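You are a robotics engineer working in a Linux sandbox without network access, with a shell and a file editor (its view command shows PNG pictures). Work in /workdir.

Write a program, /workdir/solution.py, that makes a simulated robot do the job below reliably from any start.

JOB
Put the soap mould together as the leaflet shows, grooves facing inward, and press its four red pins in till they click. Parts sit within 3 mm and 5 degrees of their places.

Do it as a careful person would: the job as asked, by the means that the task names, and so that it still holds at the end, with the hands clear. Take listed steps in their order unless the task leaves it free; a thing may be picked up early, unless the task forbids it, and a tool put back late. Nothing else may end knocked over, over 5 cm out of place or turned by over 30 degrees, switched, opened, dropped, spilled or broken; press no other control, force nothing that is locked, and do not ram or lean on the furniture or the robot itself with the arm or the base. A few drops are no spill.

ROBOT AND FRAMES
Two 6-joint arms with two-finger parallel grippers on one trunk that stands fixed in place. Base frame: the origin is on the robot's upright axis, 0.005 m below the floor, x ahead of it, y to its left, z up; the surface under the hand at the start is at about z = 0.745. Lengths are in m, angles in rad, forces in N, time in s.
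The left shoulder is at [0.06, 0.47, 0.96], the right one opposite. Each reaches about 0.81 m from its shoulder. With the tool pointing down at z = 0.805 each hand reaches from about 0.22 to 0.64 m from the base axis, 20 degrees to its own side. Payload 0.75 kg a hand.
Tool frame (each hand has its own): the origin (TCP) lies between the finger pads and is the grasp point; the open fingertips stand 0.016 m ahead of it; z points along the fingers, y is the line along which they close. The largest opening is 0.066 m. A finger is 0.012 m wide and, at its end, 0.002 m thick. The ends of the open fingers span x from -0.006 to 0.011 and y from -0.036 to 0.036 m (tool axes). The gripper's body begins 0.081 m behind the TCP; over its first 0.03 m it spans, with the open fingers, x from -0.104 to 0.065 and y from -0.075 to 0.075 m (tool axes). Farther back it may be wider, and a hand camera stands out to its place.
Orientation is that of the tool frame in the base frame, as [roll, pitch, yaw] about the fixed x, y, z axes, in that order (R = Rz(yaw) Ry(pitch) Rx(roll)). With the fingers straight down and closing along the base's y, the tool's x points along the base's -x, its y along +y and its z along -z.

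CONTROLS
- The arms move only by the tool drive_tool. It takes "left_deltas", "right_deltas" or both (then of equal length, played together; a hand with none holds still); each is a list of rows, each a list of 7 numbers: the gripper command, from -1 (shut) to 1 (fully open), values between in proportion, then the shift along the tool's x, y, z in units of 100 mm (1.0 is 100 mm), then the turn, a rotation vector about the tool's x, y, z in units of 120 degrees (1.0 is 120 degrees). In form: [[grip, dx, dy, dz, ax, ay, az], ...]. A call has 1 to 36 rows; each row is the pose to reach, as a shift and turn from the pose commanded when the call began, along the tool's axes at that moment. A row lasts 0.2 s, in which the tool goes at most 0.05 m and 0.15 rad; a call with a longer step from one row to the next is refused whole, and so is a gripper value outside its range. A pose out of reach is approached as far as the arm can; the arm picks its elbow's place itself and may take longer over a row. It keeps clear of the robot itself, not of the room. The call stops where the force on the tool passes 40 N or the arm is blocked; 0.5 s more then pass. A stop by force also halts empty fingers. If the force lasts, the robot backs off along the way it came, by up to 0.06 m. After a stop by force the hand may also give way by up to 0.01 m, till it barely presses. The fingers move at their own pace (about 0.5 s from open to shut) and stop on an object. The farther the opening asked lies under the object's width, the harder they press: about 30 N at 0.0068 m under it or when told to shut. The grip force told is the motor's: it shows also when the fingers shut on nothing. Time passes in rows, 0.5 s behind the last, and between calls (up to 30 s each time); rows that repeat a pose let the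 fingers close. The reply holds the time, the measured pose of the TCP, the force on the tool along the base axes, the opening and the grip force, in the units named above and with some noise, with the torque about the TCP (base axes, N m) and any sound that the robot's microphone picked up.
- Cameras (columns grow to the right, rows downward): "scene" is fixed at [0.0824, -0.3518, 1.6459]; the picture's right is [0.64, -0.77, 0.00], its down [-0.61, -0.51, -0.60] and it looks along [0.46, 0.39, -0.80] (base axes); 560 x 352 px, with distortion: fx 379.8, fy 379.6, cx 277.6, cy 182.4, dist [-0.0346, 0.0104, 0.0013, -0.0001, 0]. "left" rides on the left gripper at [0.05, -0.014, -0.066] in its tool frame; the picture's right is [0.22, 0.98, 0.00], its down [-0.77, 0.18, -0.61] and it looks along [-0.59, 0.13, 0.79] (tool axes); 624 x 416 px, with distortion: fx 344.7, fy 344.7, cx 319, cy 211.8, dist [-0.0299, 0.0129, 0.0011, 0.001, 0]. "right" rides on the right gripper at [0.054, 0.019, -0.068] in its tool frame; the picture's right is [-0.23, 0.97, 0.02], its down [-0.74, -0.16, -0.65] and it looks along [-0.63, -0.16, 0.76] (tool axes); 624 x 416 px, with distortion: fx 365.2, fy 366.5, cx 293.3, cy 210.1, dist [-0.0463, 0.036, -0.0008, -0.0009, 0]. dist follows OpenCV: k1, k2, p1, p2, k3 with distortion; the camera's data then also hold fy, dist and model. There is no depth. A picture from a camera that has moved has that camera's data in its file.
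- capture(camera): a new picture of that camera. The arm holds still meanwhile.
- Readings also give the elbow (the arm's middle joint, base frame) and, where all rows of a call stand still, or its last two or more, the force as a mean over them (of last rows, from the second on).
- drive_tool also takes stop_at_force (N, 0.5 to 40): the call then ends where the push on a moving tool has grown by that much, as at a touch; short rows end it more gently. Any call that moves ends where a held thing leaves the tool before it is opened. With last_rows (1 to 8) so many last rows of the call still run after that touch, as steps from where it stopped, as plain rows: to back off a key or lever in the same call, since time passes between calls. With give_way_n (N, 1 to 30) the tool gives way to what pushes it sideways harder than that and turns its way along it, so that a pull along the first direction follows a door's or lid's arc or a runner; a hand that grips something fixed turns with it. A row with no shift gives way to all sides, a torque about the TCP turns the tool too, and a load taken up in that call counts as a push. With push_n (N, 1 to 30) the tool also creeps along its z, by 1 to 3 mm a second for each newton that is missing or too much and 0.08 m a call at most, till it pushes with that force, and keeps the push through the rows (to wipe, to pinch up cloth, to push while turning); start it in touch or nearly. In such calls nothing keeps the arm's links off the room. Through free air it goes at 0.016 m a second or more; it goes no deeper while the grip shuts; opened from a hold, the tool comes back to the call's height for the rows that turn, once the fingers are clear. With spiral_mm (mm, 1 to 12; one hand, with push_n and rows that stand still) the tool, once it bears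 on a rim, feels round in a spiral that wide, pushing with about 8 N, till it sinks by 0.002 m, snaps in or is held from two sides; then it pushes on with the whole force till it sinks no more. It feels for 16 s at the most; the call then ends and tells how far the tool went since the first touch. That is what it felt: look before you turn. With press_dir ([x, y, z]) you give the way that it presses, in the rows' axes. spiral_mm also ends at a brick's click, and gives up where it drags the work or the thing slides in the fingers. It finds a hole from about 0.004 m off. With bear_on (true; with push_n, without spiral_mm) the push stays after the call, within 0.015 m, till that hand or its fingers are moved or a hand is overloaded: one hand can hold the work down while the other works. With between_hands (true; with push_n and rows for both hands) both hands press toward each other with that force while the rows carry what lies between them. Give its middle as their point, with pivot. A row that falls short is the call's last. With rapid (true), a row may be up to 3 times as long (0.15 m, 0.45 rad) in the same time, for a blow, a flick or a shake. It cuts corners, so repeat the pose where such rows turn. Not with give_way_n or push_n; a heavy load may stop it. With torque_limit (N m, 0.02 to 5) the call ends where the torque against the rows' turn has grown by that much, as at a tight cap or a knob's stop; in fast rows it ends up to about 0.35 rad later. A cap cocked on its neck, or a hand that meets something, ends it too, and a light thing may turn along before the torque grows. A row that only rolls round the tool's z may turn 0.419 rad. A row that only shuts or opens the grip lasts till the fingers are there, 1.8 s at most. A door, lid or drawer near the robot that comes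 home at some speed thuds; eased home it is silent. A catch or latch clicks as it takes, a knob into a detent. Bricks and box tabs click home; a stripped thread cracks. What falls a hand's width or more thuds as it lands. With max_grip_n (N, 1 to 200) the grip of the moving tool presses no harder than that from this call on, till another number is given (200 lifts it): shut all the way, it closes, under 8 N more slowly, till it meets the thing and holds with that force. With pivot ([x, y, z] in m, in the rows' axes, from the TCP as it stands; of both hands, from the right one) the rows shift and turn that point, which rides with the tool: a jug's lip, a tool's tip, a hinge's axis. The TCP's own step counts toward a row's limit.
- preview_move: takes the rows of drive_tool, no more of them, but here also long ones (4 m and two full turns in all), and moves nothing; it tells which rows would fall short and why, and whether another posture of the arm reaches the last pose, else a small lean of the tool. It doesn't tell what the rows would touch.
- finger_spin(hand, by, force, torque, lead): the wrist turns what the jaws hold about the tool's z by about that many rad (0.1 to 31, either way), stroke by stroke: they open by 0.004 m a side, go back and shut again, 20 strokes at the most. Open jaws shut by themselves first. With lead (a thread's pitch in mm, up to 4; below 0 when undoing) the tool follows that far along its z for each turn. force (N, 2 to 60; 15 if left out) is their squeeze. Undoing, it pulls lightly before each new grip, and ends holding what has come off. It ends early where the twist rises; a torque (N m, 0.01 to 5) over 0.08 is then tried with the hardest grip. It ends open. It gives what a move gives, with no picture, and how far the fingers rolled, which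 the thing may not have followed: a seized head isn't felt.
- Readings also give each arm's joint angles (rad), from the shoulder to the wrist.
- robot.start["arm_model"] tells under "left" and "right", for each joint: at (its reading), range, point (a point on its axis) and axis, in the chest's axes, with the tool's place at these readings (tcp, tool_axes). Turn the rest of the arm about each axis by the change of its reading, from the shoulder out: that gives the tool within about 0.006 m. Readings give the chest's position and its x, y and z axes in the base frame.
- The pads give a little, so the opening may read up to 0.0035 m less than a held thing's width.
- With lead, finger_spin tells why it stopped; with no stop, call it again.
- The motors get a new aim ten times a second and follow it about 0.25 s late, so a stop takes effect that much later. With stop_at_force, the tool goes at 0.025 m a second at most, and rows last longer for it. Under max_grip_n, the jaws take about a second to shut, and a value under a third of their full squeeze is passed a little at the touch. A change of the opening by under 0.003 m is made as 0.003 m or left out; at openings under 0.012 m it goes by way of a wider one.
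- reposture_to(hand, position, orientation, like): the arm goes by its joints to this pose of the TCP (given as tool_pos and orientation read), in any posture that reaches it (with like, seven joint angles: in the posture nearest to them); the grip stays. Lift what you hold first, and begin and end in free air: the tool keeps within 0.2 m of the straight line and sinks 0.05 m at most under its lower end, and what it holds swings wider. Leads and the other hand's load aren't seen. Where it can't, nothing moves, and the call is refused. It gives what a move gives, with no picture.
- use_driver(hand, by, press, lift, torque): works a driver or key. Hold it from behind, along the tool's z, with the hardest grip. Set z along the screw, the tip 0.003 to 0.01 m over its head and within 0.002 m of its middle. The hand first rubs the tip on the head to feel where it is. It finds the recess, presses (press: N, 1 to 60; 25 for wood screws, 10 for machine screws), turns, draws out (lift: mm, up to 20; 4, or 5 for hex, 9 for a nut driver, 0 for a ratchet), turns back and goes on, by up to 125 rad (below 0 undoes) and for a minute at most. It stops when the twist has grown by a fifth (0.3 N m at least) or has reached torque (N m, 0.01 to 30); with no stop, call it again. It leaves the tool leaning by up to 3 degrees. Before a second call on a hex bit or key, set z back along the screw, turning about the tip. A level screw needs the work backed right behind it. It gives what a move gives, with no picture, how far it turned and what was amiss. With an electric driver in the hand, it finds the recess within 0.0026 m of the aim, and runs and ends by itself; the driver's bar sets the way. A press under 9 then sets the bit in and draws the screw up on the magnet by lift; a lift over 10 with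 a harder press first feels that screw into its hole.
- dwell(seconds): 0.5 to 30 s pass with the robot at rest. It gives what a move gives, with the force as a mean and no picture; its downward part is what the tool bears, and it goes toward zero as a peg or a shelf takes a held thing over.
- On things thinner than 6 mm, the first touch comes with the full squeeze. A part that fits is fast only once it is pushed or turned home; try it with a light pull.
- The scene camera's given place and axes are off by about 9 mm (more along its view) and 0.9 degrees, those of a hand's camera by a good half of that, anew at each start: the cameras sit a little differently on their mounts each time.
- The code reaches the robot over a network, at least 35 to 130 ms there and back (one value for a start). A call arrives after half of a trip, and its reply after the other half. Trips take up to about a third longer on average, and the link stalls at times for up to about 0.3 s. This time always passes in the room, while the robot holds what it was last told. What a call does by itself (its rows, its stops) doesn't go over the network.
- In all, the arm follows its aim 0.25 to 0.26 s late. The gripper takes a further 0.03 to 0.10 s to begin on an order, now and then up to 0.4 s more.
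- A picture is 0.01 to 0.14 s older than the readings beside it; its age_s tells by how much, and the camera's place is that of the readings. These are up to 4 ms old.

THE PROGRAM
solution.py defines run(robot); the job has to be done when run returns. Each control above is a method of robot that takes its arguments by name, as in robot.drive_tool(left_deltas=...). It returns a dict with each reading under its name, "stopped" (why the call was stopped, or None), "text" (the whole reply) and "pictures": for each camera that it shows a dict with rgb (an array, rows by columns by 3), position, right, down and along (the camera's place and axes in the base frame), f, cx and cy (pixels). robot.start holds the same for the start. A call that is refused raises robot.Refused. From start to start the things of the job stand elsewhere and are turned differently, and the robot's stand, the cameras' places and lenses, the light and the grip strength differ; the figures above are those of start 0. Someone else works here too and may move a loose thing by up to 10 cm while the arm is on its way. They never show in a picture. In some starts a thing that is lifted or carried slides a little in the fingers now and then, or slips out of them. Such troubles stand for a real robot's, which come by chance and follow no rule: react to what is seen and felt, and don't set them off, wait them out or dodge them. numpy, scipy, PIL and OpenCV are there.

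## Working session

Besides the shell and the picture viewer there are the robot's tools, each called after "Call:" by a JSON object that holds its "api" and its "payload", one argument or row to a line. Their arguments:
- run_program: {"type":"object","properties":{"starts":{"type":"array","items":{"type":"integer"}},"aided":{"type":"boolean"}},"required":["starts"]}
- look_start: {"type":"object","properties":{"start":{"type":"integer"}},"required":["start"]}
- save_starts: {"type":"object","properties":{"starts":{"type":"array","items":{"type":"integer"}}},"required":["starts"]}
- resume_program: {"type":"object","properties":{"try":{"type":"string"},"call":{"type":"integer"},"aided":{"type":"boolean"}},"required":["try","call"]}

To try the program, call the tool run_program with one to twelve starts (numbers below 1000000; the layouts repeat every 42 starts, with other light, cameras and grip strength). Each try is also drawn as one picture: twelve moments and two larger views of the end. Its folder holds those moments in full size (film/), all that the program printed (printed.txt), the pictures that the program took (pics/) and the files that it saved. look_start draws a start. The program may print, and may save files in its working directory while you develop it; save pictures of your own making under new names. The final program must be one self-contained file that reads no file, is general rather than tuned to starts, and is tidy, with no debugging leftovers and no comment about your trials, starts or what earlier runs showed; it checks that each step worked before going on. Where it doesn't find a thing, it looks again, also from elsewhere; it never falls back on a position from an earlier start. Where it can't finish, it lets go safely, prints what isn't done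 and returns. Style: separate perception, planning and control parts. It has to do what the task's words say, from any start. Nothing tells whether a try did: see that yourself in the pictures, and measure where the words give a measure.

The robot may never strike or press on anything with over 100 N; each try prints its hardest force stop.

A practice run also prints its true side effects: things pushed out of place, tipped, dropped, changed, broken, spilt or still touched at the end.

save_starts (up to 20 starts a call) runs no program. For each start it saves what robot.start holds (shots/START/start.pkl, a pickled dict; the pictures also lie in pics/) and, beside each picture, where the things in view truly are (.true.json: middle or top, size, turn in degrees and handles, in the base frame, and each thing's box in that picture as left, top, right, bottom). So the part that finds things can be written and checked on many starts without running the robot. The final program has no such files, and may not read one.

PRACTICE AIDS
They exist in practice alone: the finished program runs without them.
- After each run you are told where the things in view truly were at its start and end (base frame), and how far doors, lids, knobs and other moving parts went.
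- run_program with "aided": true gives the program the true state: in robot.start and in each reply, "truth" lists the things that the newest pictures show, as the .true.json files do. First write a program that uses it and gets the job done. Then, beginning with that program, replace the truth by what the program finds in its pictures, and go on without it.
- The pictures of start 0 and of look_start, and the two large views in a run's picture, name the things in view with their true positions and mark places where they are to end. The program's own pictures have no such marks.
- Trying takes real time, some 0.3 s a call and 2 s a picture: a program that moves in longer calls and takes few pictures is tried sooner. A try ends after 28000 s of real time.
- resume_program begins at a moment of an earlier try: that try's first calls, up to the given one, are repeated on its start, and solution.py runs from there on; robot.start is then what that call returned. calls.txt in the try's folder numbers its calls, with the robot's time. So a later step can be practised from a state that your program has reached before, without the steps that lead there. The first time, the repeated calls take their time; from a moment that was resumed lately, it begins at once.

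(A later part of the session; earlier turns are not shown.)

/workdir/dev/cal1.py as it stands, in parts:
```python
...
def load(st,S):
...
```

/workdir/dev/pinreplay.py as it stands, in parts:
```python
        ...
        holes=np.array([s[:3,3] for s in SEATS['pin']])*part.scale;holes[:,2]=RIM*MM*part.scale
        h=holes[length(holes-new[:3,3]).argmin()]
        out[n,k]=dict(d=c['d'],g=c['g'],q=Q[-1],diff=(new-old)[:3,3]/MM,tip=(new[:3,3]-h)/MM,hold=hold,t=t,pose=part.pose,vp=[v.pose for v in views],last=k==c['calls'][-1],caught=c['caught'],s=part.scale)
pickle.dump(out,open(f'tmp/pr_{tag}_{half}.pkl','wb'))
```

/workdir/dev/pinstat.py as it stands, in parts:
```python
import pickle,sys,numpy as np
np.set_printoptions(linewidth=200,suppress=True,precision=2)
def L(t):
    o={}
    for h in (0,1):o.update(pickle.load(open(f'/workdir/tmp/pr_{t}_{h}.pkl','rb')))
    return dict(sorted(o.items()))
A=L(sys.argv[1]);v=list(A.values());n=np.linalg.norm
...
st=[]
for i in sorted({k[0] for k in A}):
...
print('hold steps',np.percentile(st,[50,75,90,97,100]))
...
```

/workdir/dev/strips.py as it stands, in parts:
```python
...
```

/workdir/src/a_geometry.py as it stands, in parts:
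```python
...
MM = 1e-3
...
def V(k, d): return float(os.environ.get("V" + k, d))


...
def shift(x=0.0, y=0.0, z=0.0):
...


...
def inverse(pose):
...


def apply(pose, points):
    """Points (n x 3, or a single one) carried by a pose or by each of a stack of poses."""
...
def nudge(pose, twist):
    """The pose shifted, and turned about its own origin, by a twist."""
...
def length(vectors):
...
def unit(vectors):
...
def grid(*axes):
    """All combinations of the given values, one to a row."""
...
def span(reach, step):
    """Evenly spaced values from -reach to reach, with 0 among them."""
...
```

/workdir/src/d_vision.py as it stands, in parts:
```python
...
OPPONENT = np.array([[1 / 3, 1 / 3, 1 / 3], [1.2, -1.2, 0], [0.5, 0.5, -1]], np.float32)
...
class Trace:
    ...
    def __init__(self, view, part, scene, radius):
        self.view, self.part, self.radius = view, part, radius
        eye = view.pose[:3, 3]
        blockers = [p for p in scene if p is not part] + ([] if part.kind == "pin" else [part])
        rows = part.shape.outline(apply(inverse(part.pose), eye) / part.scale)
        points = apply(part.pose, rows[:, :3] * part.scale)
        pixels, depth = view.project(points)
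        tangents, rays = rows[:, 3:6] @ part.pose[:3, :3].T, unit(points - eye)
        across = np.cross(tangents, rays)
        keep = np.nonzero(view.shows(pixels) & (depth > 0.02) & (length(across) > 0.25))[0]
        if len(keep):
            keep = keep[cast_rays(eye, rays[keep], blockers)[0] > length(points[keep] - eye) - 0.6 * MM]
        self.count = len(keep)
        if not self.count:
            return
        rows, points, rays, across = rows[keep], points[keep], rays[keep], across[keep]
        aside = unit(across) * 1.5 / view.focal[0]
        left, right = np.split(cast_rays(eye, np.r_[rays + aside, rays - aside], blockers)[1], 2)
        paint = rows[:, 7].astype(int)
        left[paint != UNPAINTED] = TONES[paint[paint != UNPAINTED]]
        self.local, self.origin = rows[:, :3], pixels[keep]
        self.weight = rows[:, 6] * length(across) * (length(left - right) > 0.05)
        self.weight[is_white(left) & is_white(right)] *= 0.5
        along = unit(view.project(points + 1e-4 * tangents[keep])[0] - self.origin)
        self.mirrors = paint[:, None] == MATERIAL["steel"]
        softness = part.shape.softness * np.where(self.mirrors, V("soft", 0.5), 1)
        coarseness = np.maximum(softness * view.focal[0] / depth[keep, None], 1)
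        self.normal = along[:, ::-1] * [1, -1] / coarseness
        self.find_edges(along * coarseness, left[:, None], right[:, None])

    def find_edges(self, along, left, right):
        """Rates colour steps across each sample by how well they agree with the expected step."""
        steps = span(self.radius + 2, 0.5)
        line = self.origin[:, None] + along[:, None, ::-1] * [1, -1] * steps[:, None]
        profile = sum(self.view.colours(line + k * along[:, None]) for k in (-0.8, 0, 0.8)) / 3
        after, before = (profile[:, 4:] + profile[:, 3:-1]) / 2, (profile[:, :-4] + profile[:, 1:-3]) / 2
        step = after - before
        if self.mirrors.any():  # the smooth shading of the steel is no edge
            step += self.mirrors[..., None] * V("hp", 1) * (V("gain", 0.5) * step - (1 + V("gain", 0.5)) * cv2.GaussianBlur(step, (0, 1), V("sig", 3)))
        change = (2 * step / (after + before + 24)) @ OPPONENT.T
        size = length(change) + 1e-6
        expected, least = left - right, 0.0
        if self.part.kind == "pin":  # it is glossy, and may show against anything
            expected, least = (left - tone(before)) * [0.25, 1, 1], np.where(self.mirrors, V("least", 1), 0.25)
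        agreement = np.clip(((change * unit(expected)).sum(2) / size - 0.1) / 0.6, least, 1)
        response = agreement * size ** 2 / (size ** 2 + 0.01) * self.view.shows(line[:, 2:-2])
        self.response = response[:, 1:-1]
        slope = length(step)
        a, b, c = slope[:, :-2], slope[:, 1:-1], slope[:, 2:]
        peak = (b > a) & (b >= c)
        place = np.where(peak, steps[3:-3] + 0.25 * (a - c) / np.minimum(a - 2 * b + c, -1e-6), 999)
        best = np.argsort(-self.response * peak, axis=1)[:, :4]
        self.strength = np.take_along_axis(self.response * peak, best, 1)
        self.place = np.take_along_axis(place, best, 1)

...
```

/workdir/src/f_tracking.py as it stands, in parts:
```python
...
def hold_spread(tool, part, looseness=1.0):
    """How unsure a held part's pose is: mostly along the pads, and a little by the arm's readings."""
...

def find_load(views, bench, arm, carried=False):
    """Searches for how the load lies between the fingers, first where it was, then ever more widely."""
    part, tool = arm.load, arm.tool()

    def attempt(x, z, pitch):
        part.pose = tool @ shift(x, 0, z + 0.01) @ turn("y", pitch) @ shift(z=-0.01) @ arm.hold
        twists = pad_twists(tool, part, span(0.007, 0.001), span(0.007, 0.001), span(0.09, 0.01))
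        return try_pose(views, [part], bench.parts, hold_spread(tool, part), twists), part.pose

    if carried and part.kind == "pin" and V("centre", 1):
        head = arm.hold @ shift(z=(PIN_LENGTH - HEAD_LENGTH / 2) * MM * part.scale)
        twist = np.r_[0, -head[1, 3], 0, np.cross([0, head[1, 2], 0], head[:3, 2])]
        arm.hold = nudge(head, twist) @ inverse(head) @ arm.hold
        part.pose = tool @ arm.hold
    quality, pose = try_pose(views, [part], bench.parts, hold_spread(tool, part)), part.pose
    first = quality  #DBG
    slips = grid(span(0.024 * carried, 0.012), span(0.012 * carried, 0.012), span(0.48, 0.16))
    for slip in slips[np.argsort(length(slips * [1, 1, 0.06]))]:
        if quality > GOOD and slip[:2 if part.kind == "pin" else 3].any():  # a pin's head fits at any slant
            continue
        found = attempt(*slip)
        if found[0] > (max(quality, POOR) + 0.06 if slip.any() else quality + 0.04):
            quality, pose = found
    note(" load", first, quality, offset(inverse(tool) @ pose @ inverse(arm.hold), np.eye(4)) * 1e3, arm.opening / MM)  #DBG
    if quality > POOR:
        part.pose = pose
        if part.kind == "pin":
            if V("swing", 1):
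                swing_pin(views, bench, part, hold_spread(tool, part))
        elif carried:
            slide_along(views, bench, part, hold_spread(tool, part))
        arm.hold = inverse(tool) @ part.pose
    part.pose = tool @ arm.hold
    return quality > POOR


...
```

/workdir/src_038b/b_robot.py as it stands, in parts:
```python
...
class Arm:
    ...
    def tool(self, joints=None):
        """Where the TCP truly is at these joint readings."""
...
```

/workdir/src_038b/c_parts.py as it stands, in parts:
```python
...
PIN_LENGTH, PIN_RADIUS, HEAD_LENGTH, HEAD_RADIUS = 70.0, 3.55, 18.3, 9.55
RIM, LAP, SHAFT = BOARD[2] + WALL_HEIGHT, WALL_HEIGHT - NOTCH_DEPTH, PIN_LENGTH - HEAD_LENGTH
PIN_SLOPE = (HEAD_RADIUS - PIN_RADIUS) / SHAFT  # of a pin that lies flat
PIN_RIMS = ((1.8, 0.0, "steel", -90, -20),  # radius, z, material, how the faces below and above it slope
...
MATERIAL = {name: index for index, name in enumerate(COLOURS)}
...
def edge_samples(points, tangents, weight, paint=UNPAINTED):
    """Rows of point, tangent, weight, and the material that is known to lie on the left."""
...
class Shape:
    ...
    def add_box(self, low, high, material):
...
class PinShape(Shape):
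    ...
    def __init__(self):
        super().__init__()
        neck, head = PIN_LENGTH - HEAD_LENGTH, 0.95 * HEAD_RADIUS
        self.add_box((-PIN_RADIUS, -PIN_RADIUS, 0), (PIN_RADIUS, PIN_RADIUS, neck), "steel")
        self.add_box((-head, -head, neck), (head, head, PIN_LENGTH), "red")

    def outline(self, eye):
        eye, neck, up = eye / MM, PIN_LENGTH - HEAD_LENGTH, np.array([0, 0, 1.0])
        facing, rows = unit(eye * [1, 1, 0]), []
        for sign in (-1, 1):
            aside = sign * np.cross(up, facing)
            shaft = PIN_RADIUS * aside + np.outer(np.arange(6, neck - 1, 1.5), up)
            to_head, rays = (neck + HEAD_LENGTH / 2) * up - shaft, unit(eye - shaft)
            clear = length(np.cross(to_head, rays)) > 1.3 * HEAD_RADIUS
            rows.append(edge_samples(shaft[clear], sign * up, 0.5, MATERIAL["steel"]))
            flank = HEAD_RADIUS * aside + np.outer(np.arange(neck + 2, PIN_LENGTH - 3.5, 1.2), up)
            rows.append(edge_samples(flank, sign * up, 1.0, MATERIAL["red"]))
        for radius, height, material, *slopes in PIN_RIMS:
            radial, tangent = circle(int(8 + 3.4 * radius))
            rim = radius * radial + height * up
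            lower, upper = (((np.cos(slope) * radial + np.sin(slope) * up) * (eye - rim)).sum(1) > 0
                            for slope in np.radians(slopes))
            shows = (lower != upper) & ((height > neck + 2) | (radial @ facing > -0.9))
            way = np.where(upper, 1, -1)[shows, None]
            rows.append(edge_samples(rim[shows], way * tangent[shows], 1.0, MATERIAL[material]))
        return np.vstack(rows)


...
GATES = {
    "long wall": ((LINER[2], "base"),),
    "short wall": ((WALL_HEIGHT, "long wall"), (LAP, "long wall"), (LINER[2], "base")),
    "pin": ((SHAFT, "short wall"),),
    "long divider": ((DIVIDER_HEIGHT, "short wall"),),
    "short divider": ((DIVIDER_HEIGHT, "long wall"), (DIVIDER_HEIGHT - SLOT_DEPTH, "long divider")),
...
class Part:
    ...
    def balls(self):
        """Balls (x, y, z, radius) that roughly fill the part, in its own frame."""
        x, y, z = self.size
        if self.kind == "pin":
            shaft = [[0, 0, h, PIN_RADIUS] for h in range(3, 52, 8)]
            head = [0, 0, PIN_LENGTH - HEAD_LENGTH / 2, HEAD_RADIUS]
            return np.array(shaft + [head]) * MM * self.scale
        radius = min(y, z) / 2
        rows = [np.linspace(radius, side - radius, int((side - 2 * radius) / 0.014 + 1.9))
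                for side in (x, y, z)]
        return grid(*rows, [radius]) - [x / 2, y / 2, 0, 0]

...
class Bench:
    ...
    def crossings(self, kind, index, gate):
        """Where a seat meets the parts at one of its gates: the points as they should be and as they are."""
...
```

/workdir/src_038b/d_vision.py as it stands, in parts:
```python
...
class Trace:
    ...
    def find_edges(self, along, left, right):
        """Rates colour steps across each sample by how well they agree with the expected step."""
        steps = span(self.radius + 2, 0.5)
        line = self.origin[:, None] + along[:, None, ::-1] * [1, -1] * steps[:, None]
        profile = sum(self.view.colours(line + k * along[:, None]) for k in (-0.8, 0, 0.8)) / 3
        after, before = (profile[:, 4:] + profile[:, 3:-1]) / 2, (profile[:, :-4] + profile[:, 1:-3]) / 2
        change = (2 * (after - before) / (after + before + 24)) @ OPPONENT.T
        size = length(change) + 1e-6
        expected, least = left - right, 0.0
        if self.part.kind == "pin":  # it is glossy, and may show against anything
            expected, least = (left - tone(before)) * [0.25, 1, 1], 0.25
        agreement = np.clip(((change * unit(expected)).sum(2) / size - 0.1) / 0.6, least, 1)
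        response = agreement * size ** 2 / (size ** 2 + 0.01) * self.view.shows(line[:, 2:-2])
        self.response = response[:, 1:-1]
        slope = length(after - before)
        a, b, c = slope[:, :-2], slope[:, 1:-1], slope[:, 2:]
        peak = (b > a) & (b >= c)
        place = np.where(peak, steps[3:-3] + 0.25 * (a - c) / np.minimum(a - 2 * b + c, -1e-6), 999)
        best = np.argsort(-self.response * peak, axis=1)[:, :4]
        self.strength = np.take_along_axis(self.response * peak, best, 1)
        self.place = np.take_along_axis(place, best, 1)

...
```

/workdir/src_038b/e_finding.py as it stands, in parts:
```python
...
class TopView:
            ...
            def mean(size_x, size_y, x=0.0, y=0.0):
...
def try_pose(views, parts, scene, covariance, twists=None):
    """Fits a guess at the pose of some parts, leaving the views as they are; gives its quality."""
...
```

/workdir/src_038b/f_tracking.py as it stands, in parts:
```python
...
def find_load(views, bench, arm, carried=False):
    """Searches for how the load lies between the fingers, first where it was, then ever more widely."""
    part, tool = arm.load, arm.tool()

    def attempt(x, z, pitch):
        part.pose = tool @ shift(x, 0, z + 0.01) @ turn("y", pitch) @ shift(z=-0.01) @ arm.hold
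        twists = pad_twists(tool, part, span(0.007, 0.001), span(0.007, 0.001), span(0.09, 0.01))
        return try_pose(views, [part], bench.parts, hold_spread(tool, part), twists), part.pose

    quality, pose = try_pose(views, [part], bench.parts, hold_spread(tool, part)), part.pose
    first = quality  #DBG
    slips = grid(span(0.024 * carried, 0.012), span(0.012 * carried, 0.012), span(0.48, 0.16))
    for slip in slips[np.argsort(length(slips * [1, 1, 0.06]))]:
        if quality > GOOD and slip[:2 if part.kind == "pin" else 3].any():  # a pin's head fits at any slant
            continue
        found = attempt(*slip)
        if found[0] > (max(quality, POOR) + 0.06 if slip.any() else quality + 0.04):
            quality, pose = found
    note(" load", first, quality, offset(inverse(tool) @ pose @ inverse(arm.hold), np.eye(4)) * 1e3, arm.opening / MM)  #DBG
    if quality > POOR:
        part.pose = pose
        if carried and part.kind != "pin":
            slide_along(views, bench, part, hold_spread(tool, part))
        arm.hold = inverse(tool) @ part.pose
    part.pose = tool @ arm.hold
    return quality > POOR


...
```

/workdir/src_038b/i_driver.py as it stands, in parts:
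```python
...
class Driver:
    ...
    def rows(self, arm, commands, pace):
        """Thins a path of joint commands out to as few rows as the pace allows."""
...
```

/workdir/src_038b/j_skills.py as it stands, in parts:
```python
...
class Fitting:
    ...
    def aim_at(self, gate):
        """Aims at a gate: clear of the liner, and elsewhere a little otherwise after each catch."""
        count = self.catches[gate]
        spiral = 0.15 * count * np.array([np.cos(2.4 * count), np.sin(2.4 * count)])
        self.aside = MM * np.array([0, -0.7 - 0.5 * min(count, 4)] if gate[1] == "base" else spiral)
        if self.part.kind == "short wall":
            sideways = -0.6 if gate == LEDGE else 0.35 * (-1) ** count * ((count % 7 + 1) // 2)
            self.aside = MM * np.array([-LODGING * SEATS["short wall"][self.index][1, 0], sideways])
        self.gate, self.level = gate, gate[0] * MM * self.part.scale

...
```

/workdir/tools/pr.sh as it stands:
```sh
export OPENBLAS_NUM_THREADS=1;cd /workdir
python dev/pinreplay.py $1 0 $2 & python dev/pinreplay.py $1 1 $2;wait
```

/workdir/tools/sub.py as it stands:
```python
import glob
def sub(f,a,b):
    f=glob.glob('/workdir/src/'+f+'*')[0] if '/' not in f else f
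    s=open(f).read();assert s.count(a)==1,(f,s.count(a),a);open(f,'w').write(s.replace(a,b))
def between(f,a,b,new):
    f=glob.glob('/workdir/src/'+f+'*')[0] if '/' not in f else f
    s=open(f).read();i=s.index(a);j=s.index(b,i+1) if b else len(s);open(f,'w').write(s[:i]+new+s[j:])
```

View /workdir/tmp/a.png

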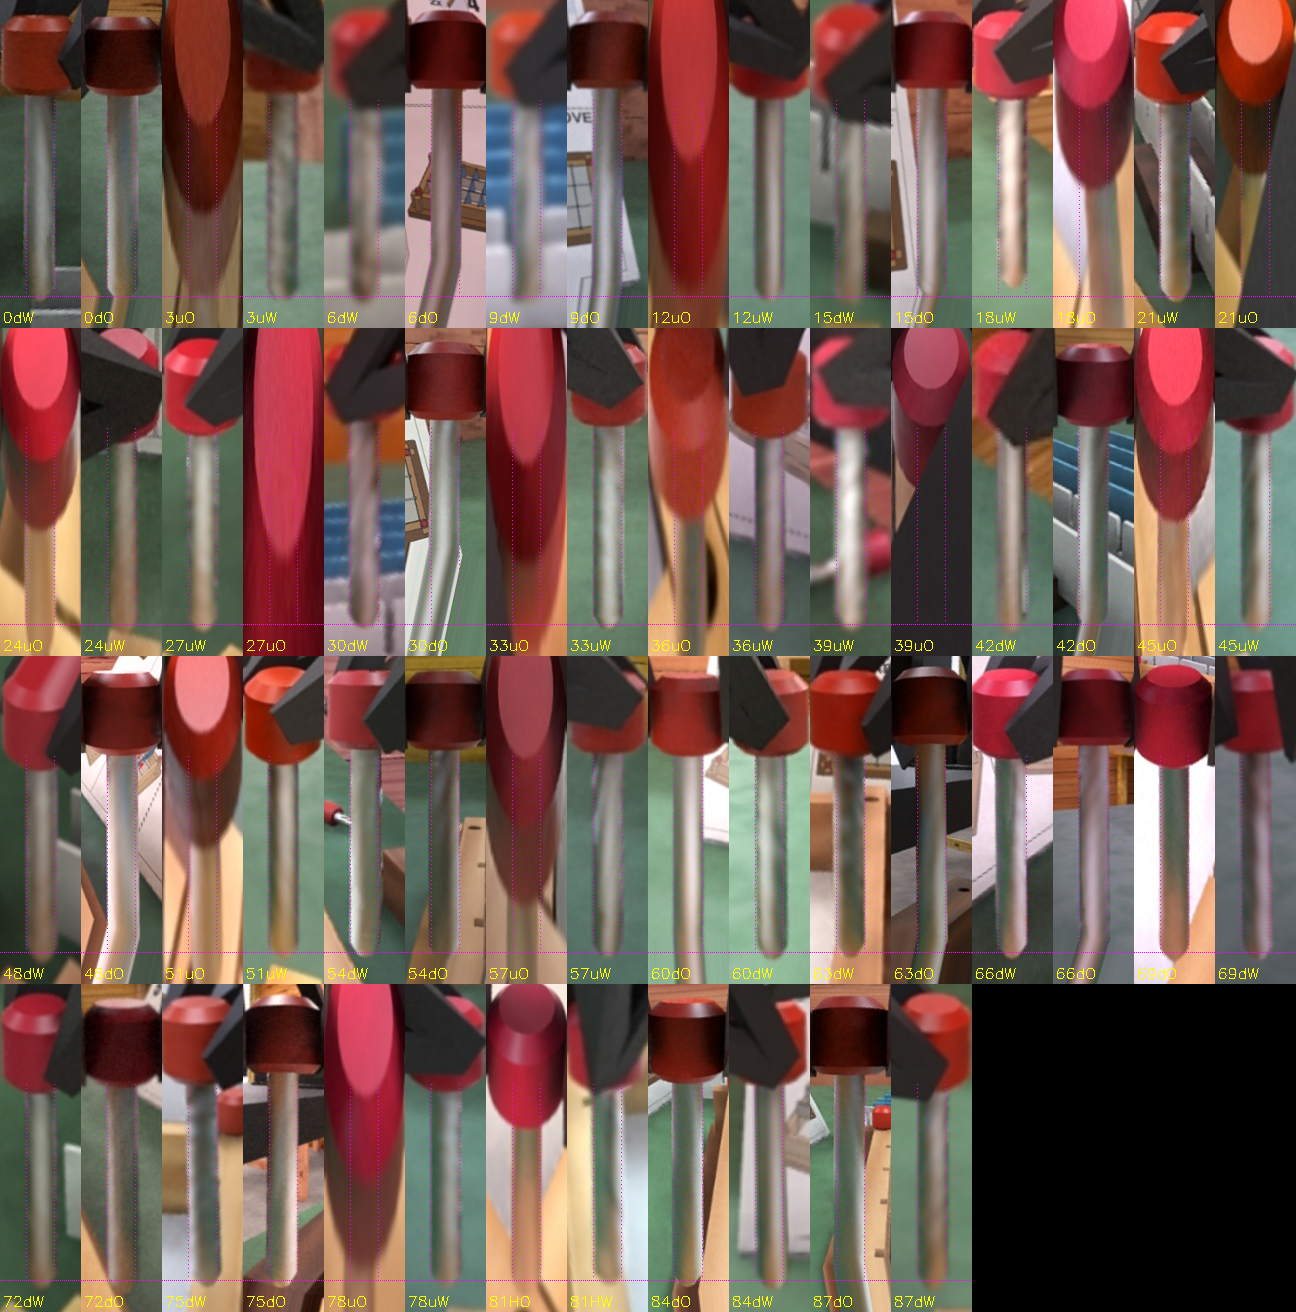

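```bash
cd /workdir && export OPENBLAS_NUM_THREADS=1 && cat > tmp/t7.py <<'E'
import pickle,sys,numpy as np
np.set_printoptions(linewidth=200,suppress=True,precision=1)
R={}
for h in (0,1):R.update(pickle.load(open(f'tmp/pr_{sys.argv[1]}_{h}.pkl','rb')))
P=pickle.load(open('tmp/pins.pkl','rb'));S={'d':[],'u':[]};rows={}
for n,c in enumerate(P):
    H=np.array([R[n,k]['hold'] for k in c['calls'][:3]]);hy=(H[:,1,3]+H[:,1,2]*.061*c['s'])*1e3;sk=H[:,1,2]*1e3
    S['u' if 'u' in c['g'] else 'd'].append([hy[2],sk[2]])
    rows.setdefault((c['d'][5:],c['side']),[]).append(f"{c['g']} y{hy[2]:.1f} sk{sk[0]:.0f},{sk[2]:.0f}")
if len(sys.argv)>2:
  for k,v in rows.items():print(*k,' | '.join(v))
for k,v in S.items():print(k,np.mean(v,0),np.std(v,0),np.percentile(np.abs(v),[50,90,100],axis=0).T)
E
python tmp/t7.py n1 v
```

```text
036_start20 R a54d y0.1 sk-3,-1 | a60d y0.3 sk-19,-14
036_start20 L a60u y0.0 sk3,9 | a48u y-0.0 sk13,11
036_start21 R a54d y-0.9 sk1,-3 | a60u y-0.3 sk-5,22 | a60d y0.7 sk12,19
036_start21 L a54u y-0.3 sk-18,-25
036_start22 L a60d y0.2 sk-20,-20 | a40u y-0.3 sk-60,-63 | a0dH y0.3 sk-21,-49
036_start22 R a60d y0.1 sk12,9
036_start23 L a48u y-0.2 sk-11,-15
036_start23 R a60d y0.6 sk-11,-5 | a60u y0.1 sk-15,-5 | a60d y0.9 sk10,19
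036_start24 R a60d y-0.4 sk-31,-38 | a60u y-0.0 sk-2,-21
036_start24 L a48u y-0.5 sk16,-3 | a60u y-0.1 sk20,29
036_start25 R a60d y0.4 sk7,11 | a60u y0.0 sk11,14 | a25uH y-0.3 sk12,30
036_start25 L a25dH y0.1 sk22,26
036_start26 L a60u y-0.2 sk13,15
036_start26 R a48u y-0.4 sk-14,-11 | a48d y-0.8 sk-9,-25 | a40u y-0.2 sk29,34 | a40u y-0.5 sk11,37 | a40d y-0.2 sk-23,-28
036_start27 R a60d y0.2 sk-19,-23 | a60d y-0.4 sk-1,-14 | a60u y-0.0 sk-29,-11
036_start27 L a40u y-0.0 sk-5,-5
036_start28 R a48u y-0.5 sk12,70 | a48d y0.4 sk-7,0 | a48d y0.5 sk2,1
036_start28 L a40u y-0.4 sk-19,-24
036_start29 L a48d y-0.4 sk-28,-29 | a0dH y0.1 sk-6,9
036_start29 R a60u y-0.2 sk-4,15 | a40u y-0.1 sk0,-3
036_start30 R a48d y-0.0 sk14,4 | a54d y-0.4 sk-5,-19
036_start30 L a48d y-0.4 sk31,30 | a60u y-0.4 sk22,17
036_start31 L a60d y-0.3 sk-9,-18
036_start31 R a60u y0.0 sk10,13 | a48d y-0.3 sk0,2 | a60d y0.4 sk-16,-6
038_start146 R a60u y-0.1 sk17,31 | a60d y-0.7 sk-26,-32
038_start146 L a60u y0.1 sk-14,-17 | a48d y0.3 sk30,38
038_start147 R a54d y-0.3 sk-9,-26 | a60u y0.2 sk-2,7 | a60d y1.0 sk20,31
038_start147 L a54u y-0.1 sk-15,-48
038_start148 L a60d y0.5 sk8,8 | a48d y-0.1 sk-5,1
038_start148 R a60d y0.3 sk5,10 | a60d y0.2 sk15,15
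038_start149 L a48u y-0.0 sk-14,-46
038_start149 R a60d y-0.7 sk-10,-26 | a60d y-0.8 sk-20,-25 | a0dH y-0.5 sk19,13
038_start151 R a60d y0.3 sk12,15 | a60u y0.1 sk-4,-3 | a25dH y-0.7 sk-18,-28
038_start151 L a25dH y0.0 sk10,6
038_start152 R a48u y-0.0 sk-16,-18 | a40d y0.1 sk15,16 | a54d y-0.1 sk8,8
038_start152 L a60u y-0.1 sk13,15
038_start153 R a60d y1.0 sk-12,-1 | a60d y0.2 sk15,8 | a60u y0.4 sk-24,-17
038_start153 L a40d y0.6 sk14,29
038_start155 L a54u y0.0 sk-10,-24 | a0dH y0.7 sk-10,1
038_start155 R a60u y0.2 sk12,22 | a48d y0.3 sk-7,-6
038_start156 R a48d y0.2 sk12,17 | a54d y-0.2 sk1,10
038_start156 L a48d y-0.3 sk11,13 | a48d y-0.1 sk11,-4 | a25d y-0.2 sk10,5 | a60d y0.1 sk-13,-9
d [ 0.  -1.4] [ 0.5 19.2] [[ 0.3  0.8  1. ]
 [14.3 29.4 48.5]]
u [-0.1  1. ] [ 0.2 26.5] [[ 0.1  0.4  0.5]
 [17.3 42.6 69.8]]
```

```bash
cd /workdir && export OPENBLAS_NUM_THREADS=1 && cat > tmp/e.py <<'E'
exec(open('tools/sub.py').read())
sub('f_','if carried and part.kind == "pin" and V("centre", 1):','if part.kind == "pin" and V("centre", 1):')
sub('/workdir/dev/pinreplay.py','''        h=holes[length(holes-new[:3,3]).argmin()]
''','''        h=apply(inverse(b.base.pose),b.crossings('pin',length(holes-new[:3,3]).argmin(),GATES['pin'][0])[1][0])
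''')
E
python tmp/e.py; r(){ echo "== $1"; tools/pr.sh $1 $2; python dev/pinstat.py $1 | head -3; python tmp/t7.py $1 | tr -d '\n'; echo; }
r n2; Vsoft=0 r n3;  Vsoft=1 r n4; Vhp=0 r n5;  Vsig=2 Vgain=1 r n6
```

```text
== n2
q [0.37 0.38 0.4  0.47 0.49 0.52 0.66] time [0.15 0.17 2.33]
inserted tip off hole [1.06 1.4  1.79 2.49 3.03] z [-6.66 -4.9  -3.11 -1.75  1.68]
hold steps [0.55 0.79 1.44 1.76 2.26]
d [-0.  -2.4] [ 0.3 15.8] [[ 0.2  0.5  0.7] [11.3 25.5 32.6]]u [-0.1  1.6] [ 0.2 16.9] [[ 0.1  0.3  0.4] [13.5 28.  39.5]]
== n3
q [0.34 0.35 0.38 0.45 0.49 0.51 0.66] time [0.15 0.17 2.42]
inserted tip off hole [1.07 1.4  1.99 2.74 3.22] z [-6.66 -4.88 -3.11 -1.7   1.68]
hold steps [0.53 0.89 1.52 1.78 2.35]
d [-0.  -2.1] [ 0.3 16.8] [[ 0.2  0.5  0.7] [11.2 27.  37. ]]u [-0.1  1.5] [ 0.2 16.8] [[ 0.1  0.3  0.4] [13.7 27.9 39.5]]
== n4
q [0.4  0.42 0.44 0.49 0.52 0.55 0.68] time [0.15 0.17 2.26]
inserted tip off hole [1.02 1.55 2.09 2.43 2.5 ] z [-6.65 -4.9  -3.07 -1.71  1.68]
hold steps [0.59 0.91 1.36 1.75 2.7 ]
d [-0.  -3.4] [ 0.3 13.4] [[ 0.2  0.6  0.8] [11.4 22.7 29.1]]u [-0.1  0.7] [ 0.2 14.9] [[ 0.1  0.3  0.4] [10.1 23.5 37.9]]
== n5
q [0.39 0.42 0.46 0.51 0.54 0.57 0.67] time [0.16 0.17 2.37]
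inserted tip off hole [0.97 1.38 1.97 2.46 3.09] z [-6.75 -4.92 -2.83 -1.78  2.03]
hold steps [0.54 0.81 1.4  2.28 4.17]
d [ 0.  -2.6] [ 0.3 16.2] [[ 0.2  0.6  1.1] [14.9 24.7 34.8]]u [-0.1  1.9] [ 0.2 16.9] [[ 0.1  0.4  0.5] [13.  27.  37.9]]
== n6
q [0.34 0.35 0.37 0.44 0.47 0.5  0.64] time [0.15 0.17 2.41]
inserted tip off hole [1.03 1.46 1.93 2.48 2.99] z [-6.66 -4.88 -3.04 -1.75  1.56]
hold steps [0.55 0.84 1.43 1.77 2.55]
d [-0. -3.] [ 0.3 15.7] [[ 0.2  0.4  0.8] [11.7 26.  33.8]]u [-0.1  0.9] [ 0.2 17.2] [[ 0.1  0.3  0.4] [10.7 27.2 43.4]]
```

```bash
cd /workdir && export OPENBLAS_NUM_THREADS=1; r(){ echo "== $1"; tools/pr.sh $1 $2; python dev/pinstat.py $1 | head -3; python tmp/t7.py $1 | tr -d '\n'; echo; }
export Vsoft=1; r n4p p; python dev/pinstat.py n4p n4 | tail -n +4;  Vhp=0 r n7; Vhp=0 r n7p p; python dev/pinstat.py n7p n7 | tail -n +4; echo n7 vs n4; python dev/pinstat.py n7 n4 | tail -n +4;  Vhp=0 Vleast=0.25 r n8; python dev/pinstat.py n8 n4 | tail -n +4 | wc -l
```

```text
== n4p
q [0.38 0.41 0.43 0.49 0.52 0.55 0.68] time [0.15 0.17 2.19]
inserted tip off hole [1.02 1.55 2.07 2.43 2.54] z [-6.65 -4.9  -3.09 -1.67  1.69]
hold steps [0.64 0.97 1.63 2.26 7.62]
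d [-0.  -3.6] [ 0.3 13.2] [[ 0.2  0.6  0.8] [11.3 22.4 29. ]]u [-0.1  0.6] [ 0.2 15.2] [[ 0.1  0.3  0.4] [10.2 23.7 38.4]]
036_start20 a60d 0 1 ['383:1.3/-0.1 q0.54']
036_start22 a40u 0 10 ['532:1.2/-0.2 q0.48']
036_start23 a60u 0 14 ['524:2.0/-0.3 q0.59']
036_start24 a48u 0 17 ['566:1.5/0.5 q0.48']
036_start24 a60u 0 18 ['629:2.6/-0.3 q0.49']
036_start24 a60u 0 19 ['831:3.9/0.6 q0.46', '835:3.7/0.3 q0.43']
036_start26 a48d 1 26 ['594:2.2/-0.1 q0.44']
036_start26 a40u 7 27 ['689:2.9/-0.0 q0.50']
036_start28 a48u 2 34 ['681:1.3/0.0 q0.55']
038_start148 a60d 2 59 ['508:7.5/1.2 q0.38']
038_start149 a60d 0 63 ['413:1.8/0.1 q0.52']
038_start153 a60u 0 76 ['525:3.4/0.1 q0.58']
038_start155 a0dH 0 81 ['572:1.6/-0.8 q0.50']
== n7
q [0.42 0.45 0.49 0.54 0.57 0.59 0.71] time [0.15 0.17 0.19]
inserted tip off hole [1.04 1.43 1.89 2.45 2.59] z [-6.72 -4.92 -2.85 -1.86  2.03]
hold steps [0.62 0.93 1.42 2.18 4.11]
d [ 0.  -3.3] [ 0.3 14.9] [[ 0.2  0.6  0.9] [12.9 25.6 37.4]]u [-0.1  1.6] [ 0.2 14.3] [[ 0.1  0.3  0.5] [ 9.8 22.2 29.2]]
== n7p
q [0.39 0.43 0.48 0.53 0.56 0.59 0.71] time [0.16 0.17 1.92]
inserted tip off hole [1.03 1.38 1.88 2.46 2.71] z [-6.72 -4.93 -3.   -1.88  1.77]
hold steps [0.61 0.99 1.53 2.39 5.6 ]
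d [ 0.  -3.5] [ 0.3 15. ] [[ 0.2  0.6  0.9] [12.9 25.5 37.8]]u [-0.1  2.5] [ 0.2 15.9] [[ 0.1  0.4  0.8] [12.4 23.9 38.1]]
036_start24 a60u 0 18 ['629:6.1/-0.6 q0.54']
036_start24 a60u 0 19 ['831:3.9/0.9 q0.49', '835:3.8/0.3 q0.47', '842:3.9/0.4 q0.43']
036_start26 a48u 0 25 ['518:2.4/0.1 q0.66']
036_start26 a40u 7 28 ['830:2.1/-0.3 q0.55']
036_start29 a40u 0 40 ['628:0.2/-3.9 q0.44', '634:0.4/-4.5 q0.39', '638:1.3/-4.4 q0.39']
038_start151 a25dH 0 68 ['497:3.4/-0.4 q0.49']
038_start153 a60u 0 76 ['525:3.9/0.1 q0.59', '529:7.5/0.2 q0.58', '535:2.5/-0.0 q0.58']
n7 vs n4
036_start20 a60d 0 1 ['383:1.2/-0.0 q0.61']
036_start20 a48u 0 3 ['572:0.2/2.5 q0.49']
036_start21 a60u 0 5 ['405:1.2/-0.1 q0.53']
036_start22 a60d 0 8 ['398:2.2/0.2 q0.56']
036_start22 a40u 0 10 ['536:1.7/-0.4 q0.54']
036_start24 a48u 0 17 ['566:1.4/0.6 q0.54']
036_start24 a60u 0 18 ['629:3.1/0.3 q0.55', '633:2.9/0.3 q0.54']
036_start24 a60u 0 19 ['831:1.3/-0.2 q0.51', '835:1.3/-0.1 q0.50', '842:1.5/0.4 q0.50']
036_start25 a25uH 0 22 ['498:2.2/-0.2 q0.52']
036_start26 a48u 0 25 ['518:2.5/-0.0 q0.65']
036_start26 a48d 1 26 ['583:1.6/-0.2 q0.49', '594:2.6/-0.1 q0.49', '602:2.5/-0.4 q0.48']
036_start26 a40u 7 27 ['669:1.5/0.1 q0.56', '673:1.5/-0.0 q0.55', '689:5.6/-0.0 q0.47', '711:1.2/-0.1 q0.56']
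036_start26 a40d 0 29 ['1000:1.2/0.1 q0.57']
036_start27 a40u 0 33 ['593:1.3/0.1 q0.56']
036_start28 a48u 2 34 ['681:1.4/0.0 q0.60', '685:1.5/-0.1 q0.56', '702:1.6/0.1 q0.57', '708:1.8/0.0 q0.52', '714:2.6/0.4 q0.49', '719:1.5/0.1 q0.54']
036_start29 a40u 0 40 ['624:0.5/-3.3 q0.47']
036_start31 a60d 0 46 ['373:1.6/-0.2 q0.58', '383:1.5/0.0 q0.56']
038_start146 a60d 0 52 ['625:1.3/-0.1 q0.57']
038_start147 a54u 0 57 ['579:1.7/0.1 q0.54']
038_start149 a0dH 1 65 ['600:1.5/-2.1 q0.51']
038_start151 a25dH 0 68 ['497:1.6/-0.4 q0.55']
038_start152 a40d 1 72 ['687:3.0/0.1 q0.50', '694:2.5/-0.1 q0.47', '705:1.3/0.1 q0.50']
038_start153 a60u 0 76 ['535:1.8/0.1 q0.64', '543:2.1/-0.0 q0.59']
== n8
q [0.28 0.3  0.36 0.41 0.46 0.5  0.64] time [0.16 0.2  2.54]
inserted tip off hole [ 1.56  2.17  3.1   4.46 10.62] z [-6.2  -5.18 -3.12 -2.04 -1.22]
hold steps [0.82 1.59 3.07 4.79 7.33]
d [-0.1 -1.3] [ 0.4 18.2] [[ 0.3  0.7  1.3] [11.6 30.6 43.2]]u [-0.1  2.7] [ 0.3 21.5] [[ 0.2  0.4  0.8] [16.5 35.8 50.4]]
72
```

```bash
cd /workdir && export OPENBLAS_NUM_THREADS=1 && cp src_038b/{a,d,f}_*.py src/ && grep -n "HEAD_LENGTH" src/*.py && cat > tmp/e.py <<'E'
exec(open('tools/sub.py').read())
sub('d_','''        self.find_edges(along * coarseness, left[:, None], right[:, None])

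    def find_edges(self, along, left, right):
''','''        self.find_edges(along * coarseness, left[:, None], right[:, None], paint == MATERIAL["steel"])

    def find_edges(self, along, left, right, mirrors):
''')
sub('d_','''        change = (2 * (after - before) / (after + before + 24)) @ OPPONENT.T
''','''        step = after - before
        if mirrors.any():  # steel has no colour of its own: any sharp step counts, and no smooth one
            step[mirrors] = 1.5 * (step[mirrors] - cv2.GaussianBlur(step[mirrors], (0, 1), 3))
        change = (2 * step / (after + before + 24)) @ OPPONENT.T
''')
sub('d_','''* [0.25, 1, 1], 0.25
''','''* [0.25, 1, 1], np.where(mirrors, 1, 0.25)[:, None]
''')
sub('d_','slope = length(after - before)','slope = length(step)')
sub('f_','''def find_load(''','''def centred(hold):
    """A pin's hold, set right so that the pin lies midway between the pads and parallel to them."""
    head = hold @ shift(z=HEAD_MIDDLE * MM)
    twist = np.r_[0, -head[1, 3], 0, np.cross([0, head[1, 2], 0], head[:3, 2])]
    return nudge(head, twist) @ shift(z=-HEAD_MIDDLE * MM)


def swing_pin(views, bench, pin, tool):
    """Swings a held pin's point round its head to where both edges of the shaft show."""
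    axis, closing = pin.pose[:3, 2], tool[:3, 1]
    swings = grid(span(0.16, 0.008), span(0.048, 0.008)) @ [closing, np.cross(axis, closing)]
    twists = np.c_[np.cross(axis, swings) * HEAD_MIDDLE * MM, swings]
    try_pose(views, [pin], bench.parts, hold_spread(tool, pin), twists)


def find_load(''')
sub('f_','''    part, tool = arm.load, arm.tool()

''','''    part, tool = arm.load, arm.tool()
    if part.kind == "pin":
        arm.hold = centred(arm.hold)
        part.pose = tool @ arm.hold

''')
sub('f_','''        if carried and part.kind != "pin":
            slide_along''','''        if part.kind == "pin":
            swing_pin(views, bench, part, tool)
        elif carried:
            slide_along''')
sub('c_','''PIN_SLOPE =''','''HEAD_MIDDLE = SHAFT + HEAD_LENGTH / 2
PIN_SLOPE =''')
sub('c_','head = [0, 0, PIN_LENGTH - HEAD_LENGTH / 2, HEAD_RADIUS]','head = [0, 0, HEAD_MIDDLE, HEAD_RADIUS]')
between('c_','''        neck, head = PIN_LENGTH - HEAD_LENGTH''','''        for radius, height, material''','''        head = 0.95 * HEAD_RADIUS
        self.add_box((-PIN_RADIUS, -PIN_RADIUS, 0), (PIN_RADIUS, PIN_RADIUS, SHAFT), "steel")
        self.add_box((-head, -head, SHAFT), (head, head, PIN_LENGTH), "red")

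    def outline(self, eye):
        eye, up = eye / MM, np.array([0, 0, 1.0])
        facing, rows = unit(eye * [1, 1, 0]), []
        for sign in (-1, 1):
            aside = sign * np.cross(up, facing)
            shaft = PIN_RADIUS * aside + np.outer(np.arange(6, SHAFT - 1, 1.5), up)
            clear = length(np.cross(HEAD_MIDDLE * up - shaft, unit(eye - shaft))) > 1.3 * HEAD_RADIUS
            rows.append(edge_samples(shaft[clear], sign * up, 0.5, MATERIAL["steel"]))
            flank = HEAD_RADIUS * aside + np.outer(np.arange(SHAFT + 2, PIN_LENGTH - 3.5, 1.2), up)
            rows.append(edge_samples(flank, sign * up, 1.0, MATERIAL["red"]))
''')
sub('c_','(height > neck + 2)','(height > SHAFT + 2)')
sub('j_','''        spiral = 0.15 * count * np.array([np.cos(2.4 * count), np.sin(2.4 * count)])
''','''        radius = np.sqrt(count) if self.part.kind == "pin" else 0.15 * count
        spiral = radius * np.array([np.cos(2.4 * count), np.sin(2.4 * count)])
''')
E
python tmp/e.py; grep -n "neck" src/*.py; r(){ echo "== $1"; tools/pr.sh $1 $2; python dev/pinstat.py $1 | head -3; python tmp/t7.py $1 | tr -d '\n'; echo; }
r n9; r n9p p; python dev/pinstat.py n9p n9 | tail -n +4; python dev/strips.py n9 1 3 2
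```

```text
src/c_parts.py:15:PIN_LENGTH, PIN_RADIUS, HEAD_LENGTH, HEAD_RADIUS = 70.0, 3.55, 18.3, 9.55
src/c_parts.py:16:RIM, LAP, SHAFT = BOARD[2] + WALL_HEIGHT, WALL_HEIGHT - NOTCH_DEPTH, PIN_LENGTH - HEAD_LENGTH
src/c_parts.py:112:        neck, head = PIN_LENGTH - HEAD_LENGTH, 0.95 * HEAD_RADIUS
src/c_parts.py:117:        eye, neck, up = eye / MM, PIN_LENGTH - HEAD_LENGTH, np.array([0, 0, 1.0])
src/c_parts.py:122:            to_head, rays = (neck + HEAD_LENGTH / 2) * up - shaft, unit(eye - shaft)
src/c_parts.py:235:            head = [0, 0, PIN_LENGTH - HEAD_LENGTH / 2, HEAD_RADIUS]
src/e_finding.py:360:    to_point = shift(z=(HEAD_LENGTH / 2 - PIN_LENGTH) * MM * scale)
src/e_finding.py:375:        steepest = np.arcsin(min((head[2] - bench.table) / (PIN_LENGTH - HEAD_LENGTH / 2) / MM, 1))
src/h_routes.py:44:    heights = np.array([PIN_LENGTH - HEAD_LENGTH / 2, *SHAFT_HOLDS]) * MM * part.scale
== n9
q [0.4  0.42 0.44 0.49 0.52 0.55 0.68] time [0.17 0.19 2.65]
inserted tip off hole [1.02 1.55 2.1  2.42 2.5 ] z [-6.65 -4.91 -3.05 -1.72  1.68]
hold steps [0.58 0.91 1.25 1.71 2.64]
d [ 0.  -3.1] [ 0.3 12.9] [[ 0.2  0.6  0.8] [11.8 20.  27.8]]u [-0.1  0.5] [ 0.2 14.3] [[ 0.1  0.3  0.4] [10.7 22.8 35.8]]
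== n9p
q [0.38 0.41 0.44 0.49 0.52 0.55 0.68] time [0.16 0.17 2.3 ]
inserted tip off hole [1.02 1.55 2.09 2.47 2.6 ] z [-6.65 -4.9  -3.09 -1.67  1.69]
hold steps [0.63 0.94 1.46 1.96 7.52]
d [-0.  -3.5] [ 0.3 12.8] [[ 0.2  0.6  0.8] [11.2 20.3 27.5]]u [-0.1  1. ] [ 0.2 14. ] [[ 0.1  0.3  0.4] [10.3 23.1 30.6]]
036_start20 a60d 0 1 ['383:1.3/-0.0 q0.54']
036_start23 a60u 0 14 ['524:2.0/-0.3 q0.59']
036_start24 a60u 0 19 ['831:3.9/0.6 q0.46', '835:3.7/0.3 q0.42']
036_start28 a48u 2 34 ['681:1.4/0.0 q0.55']
036_start31 a60d 0 46 ['377:1.4/0.3 q0.51']
038_start148 a60d 2 59 ['508:7.4/1.2 q0.38']
038_start149 a60d 0 63 ['413:1.8/0.1 q0.52']
038_start152 a40d 1 72 ['683:1.3/0.2 q0.43', '687:1.8/-0.1 q0.44', '694:2.6/-0.0 q0.45']
038_start153 a60u 0 76 ['525:1.4/-0.0 q0.57']
038_start155 a60u 0 79 ['412:2.8/-0.1 q0.53']
038_start155 a0dH 0 81 ['572:1.9/-0.8 q0.50']
```

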